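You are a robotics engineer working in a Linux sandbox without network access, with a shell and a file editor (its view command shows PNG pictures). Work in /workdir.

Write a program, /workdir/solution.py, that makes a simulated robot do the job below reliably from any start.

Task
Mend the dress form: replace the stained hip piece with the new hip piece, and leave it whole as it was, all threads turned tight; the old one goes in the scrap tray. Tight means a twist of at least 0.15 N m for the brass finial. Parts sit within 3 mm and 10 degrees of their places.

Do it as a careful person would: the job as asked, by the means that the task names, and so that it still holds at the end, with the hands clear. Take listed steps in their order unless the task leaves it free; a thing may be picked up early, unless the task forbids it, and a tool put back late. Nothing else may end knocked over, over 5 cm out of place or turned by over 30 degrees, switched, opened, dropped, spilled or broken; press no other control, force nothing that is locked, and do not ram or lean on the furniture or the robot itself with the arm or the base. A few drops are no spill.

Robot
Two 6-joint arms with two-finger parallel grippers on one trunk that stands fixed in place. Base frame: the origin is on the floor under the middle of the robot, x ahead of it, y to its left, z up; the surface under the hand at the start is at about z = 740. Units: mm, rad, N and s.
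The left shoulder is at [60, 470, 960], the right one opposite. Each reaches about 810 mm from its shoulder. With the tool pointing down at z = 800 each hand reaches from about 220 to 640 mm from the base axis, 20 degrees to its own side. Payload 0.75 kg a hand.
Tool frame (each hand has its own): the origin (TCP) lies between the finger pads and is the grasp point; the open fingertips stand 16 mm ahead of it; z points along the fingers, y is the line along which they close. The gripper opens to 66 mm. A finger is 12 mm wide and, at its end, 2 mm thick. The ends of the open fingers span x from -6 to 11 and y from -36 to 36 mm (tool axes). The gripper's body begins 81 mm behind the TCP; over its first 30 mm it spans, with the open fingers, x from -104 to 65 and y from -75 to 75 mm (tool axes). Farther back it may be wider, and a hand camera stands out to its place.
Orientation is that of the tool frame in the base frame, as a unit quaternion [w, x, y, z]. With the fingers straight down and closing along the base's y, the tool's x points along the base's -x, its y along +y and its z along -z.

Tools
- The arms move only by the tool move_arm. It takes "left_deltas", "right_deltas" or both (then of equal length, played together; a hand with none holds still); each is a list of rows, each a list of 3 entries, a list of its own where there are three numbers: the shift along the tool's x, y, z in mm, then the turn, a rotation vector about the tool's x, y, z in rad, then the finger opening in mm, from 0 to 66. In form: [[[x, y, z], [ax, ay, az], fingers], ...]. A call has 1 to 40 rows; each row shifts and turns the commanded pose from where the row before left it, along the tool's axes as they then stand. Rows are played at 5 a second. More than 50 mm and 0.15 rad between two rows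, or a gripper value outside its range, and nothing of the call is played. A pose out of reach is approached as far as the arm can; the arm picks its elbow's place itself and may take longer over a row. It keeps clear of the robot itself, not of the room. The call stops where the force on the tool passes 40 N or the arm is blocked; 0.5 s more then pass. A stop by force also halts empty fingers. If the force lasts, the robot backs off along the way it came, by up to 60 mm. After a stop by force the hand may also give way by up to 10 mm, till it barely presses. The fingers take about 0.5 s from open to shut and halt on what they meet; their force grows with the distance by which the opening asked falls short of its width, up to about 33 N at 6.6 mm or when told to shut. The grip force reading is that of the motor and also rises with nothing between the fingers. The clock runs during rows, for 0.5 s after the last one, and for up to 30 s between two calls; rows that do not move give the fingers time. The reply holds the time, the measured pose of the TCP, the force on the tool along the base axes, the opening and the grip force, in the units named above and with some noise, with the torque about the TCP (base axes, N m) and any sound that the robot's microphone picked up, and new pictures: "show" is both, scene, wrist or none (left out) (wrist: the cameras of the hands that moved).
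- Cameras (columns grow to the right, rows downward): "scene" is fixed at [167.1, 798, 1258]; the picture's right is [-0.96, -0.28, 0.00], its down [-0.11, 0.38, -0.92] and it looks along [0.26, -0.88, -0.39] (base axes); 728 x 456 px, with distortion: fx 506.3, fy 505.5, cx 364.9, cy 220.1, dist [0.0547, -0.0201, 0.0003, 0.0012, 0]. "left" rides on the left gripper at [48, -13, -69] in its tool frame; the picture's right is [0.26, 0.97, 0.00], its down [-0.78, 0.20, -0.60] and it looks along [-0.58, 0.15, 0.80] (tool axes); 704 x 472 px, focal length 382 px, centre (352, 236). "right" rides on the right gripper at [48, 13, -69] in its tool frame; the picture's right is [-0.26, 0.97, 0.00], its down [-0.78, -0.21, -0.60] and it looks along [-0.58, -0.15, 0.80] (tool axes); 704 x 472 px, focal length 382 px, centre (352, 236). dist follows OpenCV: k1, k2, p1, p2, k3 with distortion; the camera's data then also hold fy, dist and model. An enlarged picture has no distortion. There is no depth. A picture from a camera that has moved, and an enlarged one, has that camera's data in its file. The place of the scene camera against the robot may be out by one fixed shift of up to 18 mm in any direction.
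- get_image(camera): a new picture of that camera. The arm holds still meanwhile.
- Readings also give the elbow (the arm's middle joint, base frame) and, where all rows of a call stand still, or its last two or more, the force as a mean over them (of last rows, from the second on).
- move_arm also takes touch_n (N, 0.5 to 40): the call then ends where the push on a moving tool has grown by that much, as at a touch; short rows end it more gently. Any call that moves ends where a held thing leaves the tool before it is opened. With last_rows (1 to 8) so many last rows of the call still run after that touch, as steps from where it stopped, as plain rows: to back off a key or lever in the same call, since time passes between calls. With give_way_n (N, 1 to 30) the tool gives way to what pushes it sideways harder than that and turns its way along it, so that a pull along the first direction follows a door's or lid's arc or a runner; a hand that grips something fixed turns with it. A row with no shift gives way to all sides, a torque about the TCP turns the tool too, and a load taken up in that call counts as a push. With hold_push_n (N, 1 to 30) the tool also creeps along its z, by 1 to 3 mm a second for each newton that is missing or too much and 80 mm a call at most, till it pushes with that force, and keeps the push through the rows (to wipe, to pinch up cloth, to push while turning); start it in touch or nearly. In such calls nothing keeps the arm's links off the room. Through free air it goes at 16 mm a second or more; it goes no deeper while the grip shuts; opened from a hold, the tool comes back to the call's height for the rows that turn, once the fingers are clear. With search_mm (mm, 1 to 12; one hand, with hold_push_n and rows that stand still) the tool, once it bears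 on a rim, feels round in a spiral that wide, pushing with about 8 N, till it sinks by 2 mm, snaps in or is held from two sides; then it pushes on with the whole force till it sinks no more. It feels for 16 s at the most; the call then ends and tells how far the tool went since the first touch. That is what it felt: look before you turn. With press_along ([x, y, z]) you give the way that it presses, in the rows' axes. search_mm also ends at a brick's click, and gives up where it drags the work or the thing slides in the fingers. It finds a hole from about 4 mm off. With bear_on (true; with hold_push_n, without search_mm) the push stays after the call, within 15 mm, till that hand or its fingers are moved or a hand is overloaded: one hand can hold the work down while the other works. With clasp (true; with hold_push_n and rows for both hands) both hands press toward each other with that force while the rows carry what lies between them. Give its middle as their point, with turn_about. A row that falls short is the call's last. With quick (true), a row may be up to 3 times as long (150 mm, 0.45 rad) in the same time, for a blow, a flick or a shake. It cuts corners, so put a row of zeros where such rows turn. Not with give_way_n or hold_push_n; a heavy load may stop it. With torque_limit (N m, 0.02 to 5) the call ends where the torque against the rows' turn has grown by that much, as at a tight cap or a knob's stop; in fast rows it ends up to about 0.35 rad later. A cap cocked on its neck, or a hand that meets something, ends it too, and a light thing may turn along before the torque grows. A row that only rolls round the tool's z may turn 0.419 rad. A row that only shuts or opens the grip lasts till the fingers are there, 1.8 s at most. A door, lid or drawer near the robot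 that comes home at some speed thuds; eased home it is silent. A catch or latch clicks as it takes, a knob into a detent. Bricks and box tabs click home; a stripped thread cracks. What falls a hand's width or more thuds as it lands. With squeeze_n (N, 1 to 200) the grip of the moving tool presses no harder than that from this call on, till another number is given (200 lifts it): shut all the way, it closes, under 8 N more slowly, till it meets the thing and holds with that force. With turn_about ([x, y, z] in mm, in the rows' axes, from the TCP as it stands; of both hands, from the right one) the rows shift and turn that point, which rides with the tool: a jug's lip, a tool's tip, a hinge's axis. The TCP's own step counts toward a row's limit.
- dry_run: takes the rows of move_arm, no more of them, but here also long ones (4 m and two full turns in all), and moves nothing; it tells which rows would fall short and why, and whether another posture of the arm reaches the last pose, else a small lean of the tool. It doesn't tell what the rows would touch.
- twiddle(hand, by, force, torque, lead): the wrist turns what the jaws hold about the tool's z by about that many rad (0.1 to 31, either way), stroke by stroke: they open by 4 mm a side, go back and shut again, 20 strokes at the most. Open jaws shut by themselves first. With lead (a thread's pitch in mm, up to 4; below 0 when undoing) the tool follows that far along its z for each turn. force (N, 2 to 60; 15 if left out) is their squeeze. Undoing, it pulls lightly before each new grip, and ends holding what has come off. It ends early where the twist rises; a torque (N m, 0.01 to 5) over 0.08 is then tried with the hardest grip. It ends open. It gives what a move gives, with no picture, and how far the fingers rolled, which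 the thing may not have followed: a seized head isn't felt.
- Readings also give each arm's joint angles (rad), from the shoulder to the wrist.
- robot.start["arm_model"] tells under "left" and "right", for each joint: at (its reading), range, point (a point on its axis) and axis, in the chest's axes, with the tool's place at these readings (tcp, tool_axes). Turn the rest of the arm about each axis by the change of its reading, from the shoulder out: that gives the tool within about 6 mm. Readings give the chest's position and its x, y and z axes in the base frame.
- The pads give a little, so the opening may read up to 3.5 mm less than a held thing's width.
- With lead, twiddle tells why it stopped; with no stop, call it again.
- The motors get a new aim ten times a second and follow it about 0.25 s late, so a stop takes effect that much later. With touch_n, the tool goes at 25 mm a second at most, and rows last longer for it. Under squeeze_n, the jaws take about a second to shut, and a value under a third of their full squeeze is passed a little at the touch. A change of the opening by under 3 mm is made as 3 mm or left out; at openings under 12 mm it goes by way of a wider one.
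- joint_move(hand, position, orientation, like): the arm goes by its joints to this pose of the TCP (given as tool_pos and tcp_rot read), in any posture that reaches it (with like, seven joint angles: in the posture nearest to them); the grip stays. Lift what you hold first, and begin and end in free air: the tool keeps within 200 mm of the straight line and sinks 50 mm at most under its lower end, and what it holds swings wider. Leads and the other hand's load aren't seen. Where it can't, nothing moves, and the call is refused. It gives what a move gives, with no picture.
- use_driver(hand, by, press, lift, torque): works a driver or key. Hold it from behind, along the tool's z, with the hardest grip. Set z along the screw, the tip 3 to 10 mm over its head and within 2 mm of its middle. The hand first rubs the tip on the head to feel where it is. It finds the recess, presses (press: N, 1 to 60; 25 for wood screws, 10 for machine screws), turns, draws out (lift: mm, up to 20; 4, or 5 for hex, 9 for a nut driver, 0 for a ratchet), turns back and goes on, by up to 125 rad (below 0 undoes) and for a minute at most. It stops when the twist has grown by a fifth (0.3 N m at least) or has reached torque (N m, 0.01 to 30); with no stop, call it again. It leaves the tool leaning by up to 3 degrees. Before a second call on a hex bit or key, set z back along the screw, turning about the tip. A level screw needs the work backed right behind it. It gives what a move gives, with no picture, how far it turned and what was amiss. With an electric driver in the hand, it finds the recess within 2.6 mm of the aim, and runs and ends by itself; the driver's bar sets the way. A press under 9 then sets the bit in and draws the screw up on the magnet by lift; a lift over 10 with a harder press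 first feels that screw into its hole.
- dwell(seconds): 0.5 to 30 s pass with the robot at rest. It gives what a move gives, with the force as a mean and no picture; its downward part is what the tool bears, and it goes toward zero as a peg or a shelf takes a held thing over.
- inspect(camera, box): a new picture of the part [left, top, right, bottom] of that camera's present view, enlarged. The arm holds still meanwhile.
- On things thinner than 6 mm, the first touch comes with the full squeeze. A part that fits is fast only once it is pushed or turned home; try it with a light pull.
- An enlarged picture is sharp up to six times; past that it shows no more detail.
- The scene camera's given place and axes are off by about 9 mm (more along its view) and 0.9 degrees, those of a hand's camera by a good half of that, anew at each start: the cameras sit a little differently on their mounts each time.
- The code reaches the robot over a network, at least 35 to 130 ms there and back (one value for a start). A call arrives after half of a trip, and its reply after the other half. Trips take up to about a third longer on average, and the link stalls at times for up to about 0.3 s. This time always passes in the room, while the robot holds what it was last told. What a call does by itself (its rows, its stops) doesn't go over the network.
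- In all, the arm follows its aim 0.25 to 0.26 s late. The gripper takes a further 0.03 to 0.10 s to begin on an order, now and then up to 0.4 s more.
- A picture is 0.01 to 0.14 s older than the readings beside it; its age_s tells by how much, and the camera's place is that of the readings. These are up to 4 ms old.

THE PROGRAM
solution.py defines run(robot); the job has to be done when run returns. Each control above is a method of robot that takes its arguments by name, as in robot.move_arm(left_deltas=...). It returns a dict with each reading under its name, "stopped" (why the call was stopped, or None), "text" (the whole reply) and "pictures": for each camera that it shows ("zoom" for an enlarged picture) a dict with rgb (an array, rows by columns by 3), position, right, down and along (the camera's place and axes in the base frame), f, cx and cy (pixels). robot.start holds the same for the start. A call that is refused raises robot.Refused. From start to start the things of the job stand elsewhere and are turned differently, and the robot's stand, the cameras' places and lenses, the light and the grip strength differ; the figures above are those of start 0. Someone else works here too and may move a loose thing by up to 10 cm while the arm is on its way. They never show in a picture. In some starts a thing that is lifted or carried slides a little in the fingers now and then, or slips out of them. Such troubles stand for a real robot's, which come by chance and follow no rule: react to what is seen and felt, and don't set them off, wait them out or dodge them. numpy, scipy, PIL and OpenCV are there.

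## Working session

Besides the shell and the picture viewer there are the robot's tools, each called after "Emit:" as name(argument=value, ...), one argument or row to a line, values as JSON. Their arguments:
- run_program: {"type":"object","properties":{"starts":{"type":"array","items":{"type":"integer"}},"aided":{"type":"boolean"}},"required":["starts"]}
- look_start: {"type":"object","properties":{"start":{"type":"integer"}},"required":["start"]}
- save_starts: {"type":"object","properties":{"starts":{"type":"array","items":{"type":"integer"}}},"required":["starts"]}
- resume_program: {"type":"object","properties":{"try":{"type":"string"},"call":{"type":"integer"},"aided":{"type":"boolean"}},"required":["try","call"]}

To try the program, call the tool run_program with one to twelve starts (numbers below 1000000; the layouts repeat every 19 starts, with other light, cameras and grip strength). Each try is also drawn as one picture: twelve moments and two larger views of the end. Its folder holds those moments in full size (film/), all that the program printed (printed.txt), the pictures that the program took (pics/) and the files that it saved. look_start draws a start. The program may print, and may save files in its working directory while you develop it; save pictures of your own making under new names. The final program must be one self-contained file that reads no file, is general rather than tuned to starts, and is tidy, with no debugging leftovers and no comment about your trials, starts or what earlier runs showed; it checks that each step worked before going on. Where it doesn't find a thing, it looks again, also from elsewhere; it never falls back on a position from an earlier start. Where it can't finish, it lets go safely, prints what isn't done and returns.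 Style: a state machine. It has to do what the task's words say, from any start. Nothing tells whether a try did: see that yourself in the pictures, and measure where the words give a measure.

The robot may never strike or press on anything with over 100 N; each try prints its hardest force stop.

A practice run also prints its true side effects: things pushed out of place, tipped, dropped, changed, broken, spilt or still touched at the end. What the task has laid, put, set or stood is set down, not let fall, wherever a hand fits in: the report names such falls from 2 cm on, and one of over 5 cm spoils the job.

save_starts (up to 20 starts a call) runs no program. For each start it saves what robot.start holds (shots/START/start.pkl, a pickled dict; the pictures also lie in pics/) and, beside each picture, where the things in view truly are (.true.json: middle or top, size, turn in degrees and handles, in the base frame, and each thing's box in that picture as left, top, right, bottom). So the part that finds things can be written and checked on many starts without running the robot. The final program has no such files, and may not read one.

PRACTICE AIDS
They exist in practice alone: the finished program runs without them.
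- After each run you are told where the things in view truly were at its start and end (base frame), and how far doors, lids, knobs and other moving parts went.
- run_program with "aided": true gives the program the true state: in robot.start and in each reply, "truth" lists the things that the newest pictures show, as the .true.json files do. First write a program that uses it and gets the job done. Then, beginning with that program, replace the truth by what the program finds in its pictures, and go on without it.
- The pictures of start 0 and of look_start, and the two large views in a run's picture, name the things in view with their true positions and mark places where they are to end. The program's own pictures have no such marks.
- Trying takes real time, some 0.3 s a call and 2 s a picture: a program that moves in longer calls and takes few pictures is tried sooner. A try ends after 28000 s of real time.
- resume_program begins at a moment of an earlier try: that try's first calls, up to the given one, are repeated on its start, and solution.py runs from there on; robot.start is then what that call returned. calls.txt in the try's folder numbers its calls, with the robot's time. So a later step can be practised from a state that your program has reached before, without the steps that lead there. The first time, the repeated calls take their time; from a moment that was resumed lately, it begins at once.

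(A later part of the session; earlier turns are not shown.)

```bash
cd /workdir; ls; ls src dev runs snap; wc -l src/*.py
```

```text
dev
mont.py
pics
runs
shots
snap
solution.py
src
start0
v
dev:
P.pkl
__pycache__
cal_0.pkl
cal_1.pkl
cal_10.pkl
cal_11.pkl
cal_12.pkl
cal_13.pkl
cal_14.pkl
cal_15.pkl
cal_16.pkl
cal_17.pkl
cal_18.pkl
cal_2.pkl
cal_3.pkl
cal_4.pkl
cal_5.pkl
cal_6.pkl
cal_7.pkl
cal_8.pkl
cal_9.pkl
dv.py
faults0.pkl
faults0b.pkl
fit1.py
fit2.py
fit3.py
kin.py
lib.py
r.py
rig0.py
sfm.py
shopt.py
shp.py
sv.py
t_cal.py
t_cal2.py
t_cal3.py
t_cal4.py
t_fing.py
t_log.py
t_o2.py
t_ortho.py
t_sag.py
t_servo.py
t_survey.py
x.py

runs:
002_start0
003_start0
004_start0
005_start0
006_start0
007_start0
008_start0
009_start0
010_start0
011_start0
012_start0
013_start0
014_start0
015_start0
016_start0
017_start0
018_start0
019_start0
020_start0
021_start0
021_start1
021_start2
021_start3
022_start10
022_start11
022_start12
022_start13
022_start14
022_start15
022_start4
022_start5
022_start6
022_start7
022_start8
022_start9
023_start16
023_start17
023_start18

snap:
src_1

src:
a_head.py
b_shapes.py
c_calib.py
d_fit.py
e_plan.py
f_arm.py
g_scene.py
  250 src/a_head.py
  264 src/b_shapes.py
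  204 src/c_calib.py
  130 src/d_fit.py
  134 src/e_plan.py
  182 src/f_arm.py
   55 src/g_scene.py
 1219 total
```

```bash
cd /workdir; cat src/a_head.py src/b_shapes.py
```

```text
"""Mends the dress form: swaps the stained hip piece for the new one.

The arms first calibrate themselves from their own pictures. Parts are then
found by fitting their shapes to those pictures, and a state machine takes the
form apart and builds it up again, checking every step.

Units: mm, rad, N, s; angles named azimuth, dip and roll are in degrees.
"""
import copy
import functools
import itertools

import cv2
import numpy as np
from scipy import ndimage, sparse
from scipy.spatial import ConvexHull
from scipy.spatial.transform import Rotation

HANDS = ("left", "right")
UP = np.array([0.0, 0.0, 1.0])
TABLE_Z = 740.0


# ---------------------------------------------------------------- geometry

def rot_axis(a, i, j):
    R = np.zeros(np.shape(a) + (3, 3))
    R[..., i, i] = R[..., j, j] = np.cos(a)
    R[..., j, i] = np.sin(a)
    R[..., i, j] = -R[..., j, i]
    R[..., 3 - i - j, 3 - i - j] = 1.0
    return R


def rot_z(a):
    return rot_axis(a, 0, 1)


def rot_y(a):
    return rot_axis(a, 2, 0)


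def rot_exp(v):
    return Rotation.from_rotvec(v).as_matrix()


def rot_log(R):
    return Rotation.from_matrix(R).as_rotvec()


def unit(v):
    return v / np.maximum(np.linalg.norm(v, axis=-1, keepdims=True), 1e-9)


def wrap(a, period=2 * np.pi):
    return (a + period / 2) % period - period / 2


def nearest_rotation(M):
    U, _, Vt = np.linalg.svd(np.asarray(M, float))
    return U @ Vt


def cross_matrices(v):
    return np.cross(np.eye(3), v[..., None, :])


def aim(azimuth, dip, roll=0.0):
    """Tool axes that point to an azimuth and dip; with no roll the camera is below."""
    return rot_z(np.radians(azimuth)) @ rot_y(np.radians(90 + dip)) @ rot_z(np.radians(roll))


def level(azimuth):
    return rot_z(np.radians(azimuth))[:, 0]


def heading(v):
    return np.degrees(np.arctan2(v[1], v[0]))


def from_segment(points, a, b):
    """Distance of points from the segment between a and b."""
    t = np.clip((points - a) @ (b - a) / max((b - a) @ (b - a), 1e-9), 0, 1)
    return np.linalg.norm(points - a - t[..., None] * (b - a), axis=-1)


def thinned(points, cell):
    """One row for each cell of a grid in space."""
    return points[np.unique(np.round(points[:, :3] / cell), axis=0, return_index=True)[1]]


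class Pose:
    """A rigid transform: place p and axes R (as columns)."""

    def __init__(self, p=(0.0, 0.0, 0.0), R=np.eye(3)):
        self.p, self.R = np.array(p, float), np.array(R, float)

    def __matmul__(self, other):
        return Pose(self.p + self.R @ other.p, self.R @ other.R)

    def __call__(self, points):
        return np.asarray(points, float) @ self.R.T + self.p

    def inv(self):
        return Pose(-self.R.T @ self.p, self.R.T)

    def shifted(self, d):
        return Pose(self.p + d, self.R)

    def raised(self, dz):
        return self.shifted(dz * UP)

    def backed(self, distance):
        return self.shifted(-distance * self.R[:, 2])

    def nudged(self, d):
        """Shifted by d[:3] and turned on the spot by d[3:], both in the outer axes."""
        return Pose(self.p + d[:3], rot_exp(d[3:]) @ self.R)

    def to(self, other):
        """The nudge that leads to the other pose."""
        return np.r_[other.p - self.p, rot_log(other.R @ self.R.T)]

    def tilt(self):
        return np.degrees(np.arccos(np.clip(self.R[2, 2], -1, 1)))

    def yaw(self):
        return np.arctan2(self.R[1, 0] - self.R[0, 1], self.R[0, 0] + self.R[1, 1])


# -------------------------------------------------------------- kinematics

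UPPER_ARM, ELBOW_OFFSET, FOREARM, HAND_LENGTH = 300.0, 59.55, 300.0, 199.75
JOINT_LOW = np.array([-3.054, -1.815, 0.035, -3.054, -1.833, -3.054])
JOINT_HIGH = np.array([3.054, 1.222, 3.107, 3.054, 2.199, 3.054])
JOINT_GIVE = np.array([0.0028, 0.0022, 0.0028, 0.008, 0.006, 0.08])  # rad for each N m

# How an arm differs from its drawing, with the spread to be expected: joint zeros,
# camera shift, camera turn, shoulder shift, shoulder lean, link lengths.
FAULT_SPREAD = np.r_[[0.035] * 6, [6.0] * 3, [0.009] * 3, [1.2] * 3, [0.002] * 2, [0.6] * 2]


def within_limits(q, margin=0.08):
    return bool((q > JOINT_LOW + margin).all() and (q < JOINT_HIGH - margin).all() and q[2] > 0.3 + margin)


class Chain:
    """One arm's kinematics, as its motors read it and as it truly is."""

    def __init__(self, hand, start):
        self.side = side = 1.0 if hand == "left" else -1.0
        self.shoulder = np.add(start["arm_model"][hand]["point"][1], np.round(start["chest position"]))
        self.signs = np.array([-side, 1, 1, -side, 1, -side])
        self.mount = Pose([47.8, -12.6 * side, -69.35], nearest_rotation(np.transpose(
            [[0.2560 * side, 0.9667, 0.0], [-0.7763, 0.2056 * side, -0.5960], [-0.5762, 0.1526 * side, 0.8030]])))
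        self.faults = np.zeros(len(FAULT_SPREAD))

    def links(self, q, stretch=(0.0, 0.0)):
        """Elbow, wrist, tool point and tool axes for one or many sets of joint angles."""
        q = np.moveaxis(q, -1, 0)
        upper = rot_z(q[0]) @ rot_y(q[1])
        fore = upper @ rot_y(q[2])
        elbow = self.shoulder + upper @ [ELBOW_OFFSET, 0, UPPER_ARM + stretch[0]]
        wrist = elbow + (FOREARM + stretch[1]) * fore[..., 2]
        R = fore @ rot_z(q[3]) @ rot_y(q[4]) @ rot_z(q[5])
        return elbow, wrist, wrist + HAND_LENGTH * R[..., 2], R

    def read_pose(self, q):
        return Pose(*self.links(q)[2:])

    def read_joints(self, pose, like):
        """Joint angles for a pose, with the wrist turned as in like; None out of reach."""
        w = pose.p - HAND_LENGTH * pose.R[:, 2] - self.shoulder
        upper, kink = np.hypot(ELBOW_OFFSET, UPPER_ARM), np.arctan2(ELBOW_OFFSET, UPPER_ARM)
        c = (w @ w - upper ** 2 - FOREARM ** 2) / (2 * upper * FOREARM)
        if abs(c) > 1:
            return None
        bend = np.arccos(c)
        q0 = np.arctan2(w[1], w[0])
        q1 = (np.arctan2(np.hypot(w[0], w[1]), w[2]) - kink
              - np.arctan2(FOREARM * np.sin(bend), upper + FOREARM * c))
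        M = (rot_z(q0) @ rot_y(q1 + bend + kink)).T @ pose.R
        s = 1.0 if like[4] >= 0 else -1.0
        return np.array([q0, q1, bend + kink, np.arctan2(s * M[1, 2], s * M[0, 2]),
                         s * np.arccos(np.clip(M[2, 2], -1, 1)), np.arctan2(s * M[2, 1], -s * M[2, 0])])

    def true_pose(self, q, faults=None):
        f = self.faults if faults is None else faults
        tool = Pose(*self.links(q + f[:6], f[17:19])[2:])
        lean = rot_exp([f[15], f[16], 0.0])
        return Pose(self.shoulder + f[12:15] + lean @ (tool.p - self.shoulder), lean @ tool.R)

    def camera_mount(self, faults=None):
        f = self.faults if faults is None else faults
        return self.mount.nudged(f[6:12])

    def camera_pose(self, q, faults=None):
        return self.true_pose(q, faults) @ self.camera_mount(faults)

    def joints_for(self, pose, like):
        """Joint readings at which the tool truly has this pose; None out of reach."""
        f = self.faults
        lean = rot_exp([f[15], f[16], 0.0]).T
        goal = Pose(self.shoulder + lean @ (pose.p - self.shoulder - f[12:15]), lean @ pose.R)
        like = like + f[:6]
        q = self.read_joints(goal, like)
        if q is not None:
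            q = self.read_joints(goal.shifted(goal.p - self.links(q, f[17:19])[2]), like)
        return None if q is None else q - f[:6]

    def postures(self, pose):
        """The joint readings, well inside their limits, that give this pose."""
        found = (self.joints_for(pose, np.array([0, 0, 0, 0, bend, 0.0])) for bend in (1, -1))
        return [q for q in found if q is not None and within_limits(q)]

    def looking(self, eye, target, roll=0.0):
        """The tool pose at which the camera sees the target from there, clear of the fingers."""
        mount = self.camera_mount()
        sight = rot_z(np.radians(roll)) @ mount.R @ unit(np.array([0.0, -0.2, 1.0]))
        wanted = unit(np.subtract(target, eye))
        dip = np.arcsin(np.clip(-wanted[2] / np.hypot(sight[0], sight[2]), -1, 1)) - np.arctan2(sight[0], sight[2])
        R = aim(heading(wanted) - heading(rot_y(np.pi / 2 + dip) @ sight), np.degrees(dip), roll)
        return Pose(eye - R @ mount.p, R)

    def jacobian(self, q):
        """Shift and turn of the tool for a turn of each joint."""
        elbow, wrist, tool, R = self.links(q)
        across = rot_z(q[0])[:, 1]
        bend = (rot_z(q[0]) @ rot_y(q[1] + q[2]) @ rot_z(q[3]))[:, 1]
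        axes = np.array([UP, across, across, unit(wrist - elbow), bend, R[:, 2]])
        pivots = np.array([self.shoulder, self.shoulder, elbow, wrist, wrist, wrist])
        return np.c_[np.cross(axes, tool - pivots), axes].T

    def weight_torques(self, q):
        """Rough torque of the arm's own weight on each joint, in N m."""
        elbow, wrist, tool, _ = self.links(q)
        J = self.jacobian(q)
        masses = [(7.8, (self.shoulder + elbow) / 2, 2), (8.8, elbow + 0.57 * (wrist - elbow), 3),
                  (8.8, wrist + 0.43 * (tool - wrist), 6)]
        return sum(-1e-3 * weight * (J[2] + np.cross(J[3:].T, at - tool)[:, 2]) * (np.arange(6) < carried_by)
                   for weight, at, carried_by in masses)

    def sag(self, q):
        """How far each joint hangs beyond its command."""
        return self.weight_torques(q) * JOINT_GIVE

    def stiction(self, q):
        """How far each joint trails a command that moves."""
        return (np.array([0.0055, 0.0035, 0.007, 0.0026, 0.002, 0.004])
                + np.abs(self.weight_torques(q)) * [0.0, 0.001, 0.0, 0.0, 0.0, 0.0])


# ------------------------------------------------------------------ shapes

def span_inside(normals, offsets, start, way):
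    """The part of each segment start + t * way (t from 0 to 1) that lies behind all planes."""
    rate = way @ normals.T
    t = (offsets - start @ normals.T) / np.where(np.abs(rate) < 1e-9, 1e-9, rate)
    entering = rate <= -1e-9
    return np.where(entering, t, 0.0).max(1).clip(min=0.0), np.where(entering, 1.0, t).min(1).clip(max=1.0)


class Hull:
    """A convex solid round its corners."""

    def __init__(self, corners):
        self.corners = np.array(corners, float)
        hull = ConvexHull(self.corners)
        planes = np.unique(hull.equations.round(6), axis=0)
        self.normals, self.offsets, self.faces = planes[:, :3], -planes[:, 3], self.corners[hull.simplices]

    def skin(self):
        shares = np.array([(i, j, 30 - i - j) for i in range(31) for j in range(31 - i)]) / 30
        return np.r_[self.corners, thinned((shares @ self.faces).reshape(-1, 3), 10.0)]

    def distance(self, points):
        return (points @ self.normals.T - self.offsets).max(-1)

    def hides(self, points, eye, slack):
        enter, leave = span_inside(self.normals, self.offsets - slack, points, eye - points)
        return enter < leave

    def outline(self, eye):
        return np.zeros((0, 7))


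def box(xs, ys, zs):
    return Hull(list(itertools.product(xs, ys, zs)))


class Loft:
    """An upright solid with oval sections.

    Its rows hold height, half length (x), half width (y) and the chest's swell towards -y.
    Rows of two make it round.
    """

    def __init__(self, rows, squareness=2.0, step=2.5, chest=(0.0, 1.0)):
        self.rows = np.array([(*row, row[1], 0.0) if len(row) == 2 else (*row, 0.0)[:4] for row in rows], float)
        self.squareness, self.step, self.chest = squareness, step, chest
        levels = np.concatenate([np.linspace(a[0] + 0.02, b[0] - 0.02, int(np.linalg.norm(b - a) / step) + 2)
                                 for a, b in zip(self.rows, self.rows[1:])])[:, None]
        turn = np.linspace(0, 2 * np.pi, 61)
        self.grid = self.surface(levels, turn)
        self.normals = unit(np.cross(self.surface(levels, turn + 0.01) - self.surface(levels, turn - 0.01),
                                     self.surface(levels + 0.01, turn) - self.grid))
        self.corners = self.grid[:, ::5].reshape(-1, 3)
        self.bounds = box(*zip(self.grid.min((0, 1)), self.grid.max((0, 1))))

    def raised(self, dz):
        return Loft(self.rows + [dz, 0, 0, 0], self.squareness, self.step, self.chest)

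    def skin(self):
        lid = [self.grid[-1] * [scale, scale, 1.0] for scale in np.linspace(0, 0.8, 5)]
        return thinned(np.concatenate([*self.grid[::-1], *lid]), 5.0)

    def column(self, k, z):
        return np.interp(z, self.rows[:, 0], self.rows[:, k])

    def half_width(self, x, y, z):
        if not self.rows[:, 3].any():
            return self.column(2, z)
        middle, spread = self.chest
        swell = np.exp(-((x - middle) / spread) ** 2) + np.exp(-((x + middle) / spread) ** 2)
        return self.column(2, z) + (y < 0) * self.column(3, z) * swell

    def surface(self, z, turn):
        c, s = np.cos(turn), np.sin(turn)
        scale = (np.abs(c) ** self.squareness + np.abs(s) ** self.squareness) ** (-1 / self.squareness)
        x = self.column(1, z) * c * scale
        return np.stack(np.broadcast_arrays(x, self.half_width(x, s, z) * s * scale, z), -1)

    def distance(self, points):
        x, y, z = np.moveaxis(points, -1, 0)
        n = self.squareness
        size = (np.abs(x / self.column(1, z)) ** n + np.abs(y / self.half_width(x, y, z)) ** n + 1e-9) ** (1 / n)
        radial = (np.hypot(x, y) + 1e-3) * (1 - 1 / size)
        axial = np.maximum(self.rows[0, 0] - z, z - self.rows[-1, 0])
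        return np.where((radial > 0) & (axial > 0), np.hypot(radial, axial), np.maximum(radial, axial))

    def hides(self, points, eye, slack):
        enter, leave = span_inside(self.bounds.normals, self.bounds.offsets, points, eye - points)
        hidden = enter < leave
        t = np.linspace(enter[hidden], leave[hidden], 26)[1:-1, :, None]
        hidden[hidden] = (self.distance(points[hidden] + t * (eye - points[hidden])) < -slack).any(0)
        return hidden

    def outline(self, eye):
        """Marks along the silhouette."""
        facing = ((eye - self.grid) * self.normals).sum(-1)
        both = np.concatenate([self.grid, self.normals], -1)
        found = []
        for f, v in ((facing, both), (facing.T[::2], both.transpose(1, 0, 2)[::2])):
            i, j = np.nonzero(f[:, :-1] * f[:, 1:] < 0)
            found.append(v[i, j] + (f[i, j] / (f[i, j] - f[i, j + 1]))[:, None] * (v[i, j + 1] - v[i, j]))
        found = thinned(np.concatenate(found), self.step)
        return np.c_[found[:, :3], unit(np.cross(found[:, 3:], eye - found[:, :3])), np.zeros(len(found))]

    def rim(self, z, scale=1.0):
        return curve(self.surface(z, np.linspace(0, 2 * np.pi, 121)) * [scale, scale, 1.0], self.step)

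    def seam(self, turn):
        return curve(self.surface(self.rows[:, 0], turn) + 0.15 * rot_z(turn)[:, 0], self.step, width=0.8)


def curve(corners, step, width=0.0):
    """Marks along a polyline: place, tangent and, for a dark line instead of an edge, its width."""
    corners = np.array(corners, float)
    length = np.r_[0, np.cumsum(np.linalg.norm(np.diff(corners, axis=0), axis=1))]
    count = max(int(length[-1] / step), 1)
    at = (np.arange(count) + 0.5) * length[-1] / count
    before, after = (np.transpose([np.interp(at + d, length, c) for c in corners.T]) for d in (-0.2, 0.2))
    return np.c_[(before + after) / 2, unit(after - before), np.full(count, width)]


def oblong(half_x, half_y, z, step, corner=0.6):
    """Marks along a level rectangle, short of its corners."""
    a, b = half_x - corner, half_y - corner
    return np.concatenate([curve([(s * x0, s * y0, z), (s * x1, s * y1, z)], step) for s in (1, -1)
                           for x0, y0, x1, y1 in ((-a, half_y, a, half_y), (half_x, -b, half_x, b))])


def circle(radius, z, step):
    return curve(rot_z(np.linspace(0, 2 * np.pi, 121)) @ [radius, 0.0, z], step)


class Shape:
    """Solids and the edges and lines that show on them; it looks the same after a turn by period."""

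    def __init__(self, solids, marks=(), period=2 * np.pi):
        self.solids, self.period = solids, period
        self.marks = np.concatenate([np.zeros((0, 7)), *marks])
        self.corners = np.concatenate([s.corners for s in solids])
        self.middle = (self.corners.min(0) + self.corners.max(0)) / 2
        self.radius = np.linalg.norm(self.corners - self.middle, axis=1).max()
        self.height = self.corners[:, 2].max()

    def skin(self):
        """Points all over the surface."""
        return np.concatenate([s.skin() for s in self.solids])

    def distance(self, points):
        return np.min([s.distance(points) for s in self.solids], axis=0)

    def hides(self, points, eye, slack):
        return np.any([s.hides(points, eye, slack) for s in self.solids], axis=0)

    def contour(self, eye):
        """The marks that show from there."""
        marks = np.concatenate([self.marks, *(s.outline(eye) for s in self.solids)])
        return marks[~self.hides(marks[:, :3], eye, 0.35)]


class Body:
    """A shape at a place."""

    def __init__(self, name, shape, pose=None):
        self.name, self.shape, self.pose = name, shape, pose

    def at(self, pose):
        return Body(self.name, self.shape, pose)

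    @property
    def middle(self):
        return self.pose(self.shape.middle)

    def distance(self, points):
        return self.shape.distance(self.pose.inv()(points))

    def hides(self, points, eye, slack=0.0):
        sight = points - eye
        along = np.clip(sight @ (self.middle - eye) / np.maximum((sight ** 2).sum(1), 1e-9), 0, 1)
        near = np.linalg.norm(eye + along[:, None] * sight - self.middle, axis=1) < self.shape.radius - slack
        if near.any():
            inverse = self.pose.inv()
            near[near] = self.shape.hides(inverse(points[near]), inverse(eye), slack)
        return near


@functools.lru_cache(maxsize=None)
def hand_shape(opening, with_camera=False):
    """The gripper in tool axes."""
    fingers = [Hull([(x, side * (opening / 2 + y), z) for z, xs, ys in (
        (15.5, (-2, 9), (0, 2)), (-48, (-27, 25), (5.5, 29)), (-75, (-21, 21), (7, 29))) for x in xs for y in ys])
        for side in (1, -1)]
    body = [box((-21, 28), (-78, 78), (-104, -72)), box((-38, 28), (-32, 32), (-230, -104)),
            box((-116, -38), (-24, 24), (-141, -95))]
    return Shape(fingers + body + [box((28, 67), (-25, 25), (-104, -76))] * with_camera)


# ------------------------------------------------------------ the things

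SLOT, SLOT_MOUTH = (6.4, 3.4), (8.4, 5.4)
POST_TOP, STUD_TOP = 206.5, 221.0


def seams(loft):
    return [loft.seam(turn) for turn in (0, 1.02, np.pi - 1.02, np.pi, np.pi + 1.02, -1.02)]


def hip_shape():
    body = Loft([(0, 40.1, 27.5), (6, 40.6, 28.05), (12, 40.9, 28.3), (20, 40.2, 28.0), (30, 38.3, 26.65),
                 (40, 34.45, 24.1), (50, 31.0, 21.9), (62, 27.5, 20.0)], 2.26, 3.0)
    return Shape([body], [body.rim(0), body.rim(62), *seams(body), oblong(*SLOT, 62, 1.5),
                          oblong(*SLOT_MOUTH, 0, 2.5)], np.pi)


def bust_shape():
    body = Loft([(0, 28.0, 20.6), (10, 29.6, 20.4, 0.45), (20, 31.6, 21.0, 2.3), (28, 33.4, 21.5, 6.6),
                 (35, 35.0, 21.7, 9.8), (42, 35.95, 21.6, 8.9), (52, 37.5, 20.7, 4.7), (62.3, 40.6, 18.2, 0.9),
                 (66.9, 39.8, 16.9), (70.4, 36.6, 15.7), (76.4, 24.35, 13.9), (81, 16.55, 13.0), (84.9, 13.8, 12.8),
                 (88, 13.2, 13.0)], 2.26, 3.0, (13.6, 12.1))
    belt = Loft([(0.57, 28.2, 20.5), (5.0, 29.0, 21.0)], 2.26, 3.0)
    return Shape([body, belt], [belt.rim(0.57), belt.rim(5.0), body.rim(88), *seams(body), oblong(*SLOT, 88, 1.5),
                                oblong(*SLOT_MOUTH, 0, 2.5)])


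def ring_shape():
    body = Loft([(0, 14.4), (1.25, 15.45), (8.2, 15.35), (10, 14.1)], step=1.6)
    return Shape([body], [body.rim(0), body.rim(10), circle(7.45, 0, 1.3), circle(7.45, 10, 1.3)], 0.0)


def finial_shape():
    body = Loft([(0, 11.05), (1.75, 10.9), (4.7, 6.3), (8, 5.8), (12.3, 12.1), (21.4, 12.3), (25, 11.7),
                 (29.5, 7.5), (32, 1.9)], step=1.3)
    return Shape([body], [*(body.rim(z) for z in (0, 1.75, 4.7, 8)), circle(3.2, 0, 1.3)], 0.0)


def stand_shape():
    base = Loft([(0, 55.6), (14.5, 55.8), (15.3, 54.6), (21.5, 20), (28.3, 6)], step=4.0)
    stem, collar = Loft([(28.3, 5.8), (43.7, 5.8)]), Loft([(43.7, 17.8), (48, 17.8)])
    post = Loft([(48, 5.85, 2.9), (POST_TOP, 5.85, 2.9)], 12, 3.0)
    stud = Loft([(POST_TOP, 2.8), (219.6, 2.8), (STUD_TOP, 2.0)], step=1.0)
    return Shape([base, stem, collar, post, stud], [base.rim(0), base.rim(14.5), collar.rim(43.7), collar.rim(48),
                                                    oblong(5.85, 2.9, POST_TOP, 1.2), stud.rim(STUD_TOP)])


def tray_shape():
    sides = ((-85, -82), (82, 85))
    walls = [box(s, (-85, 85), (0, 35)) for s in sides] + [box((-85, 85), s, (0, 35)) for s in sides]
    return Shape([box((-85, 85), (-85, 85), (0, 4)), *walls],
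                 [oblong(85, 85, 35, 6.0, 14), oblong(82, 82, 35, 6.0, 14), oblong(85, 85, 0, 6.0, 14)], np.pi / 2)


def board_shape():
    return Shape([box((-75, 75), (-80, 80), (0, 12))], [oblong(75, 80, 12, 6.0), oblong(67, 72, 12, 6.0)], np.pi)


@functools.lru_cache(maxsize=None)
def stacked(*layers):
    """One shape made of (shape, height) layers."""
    return Shape([solid.raised(z) for shape, z in layers for solid in shape.solids],
                 [shape.marks + z * np.eye(7)[2] for shape, z in layers])
```

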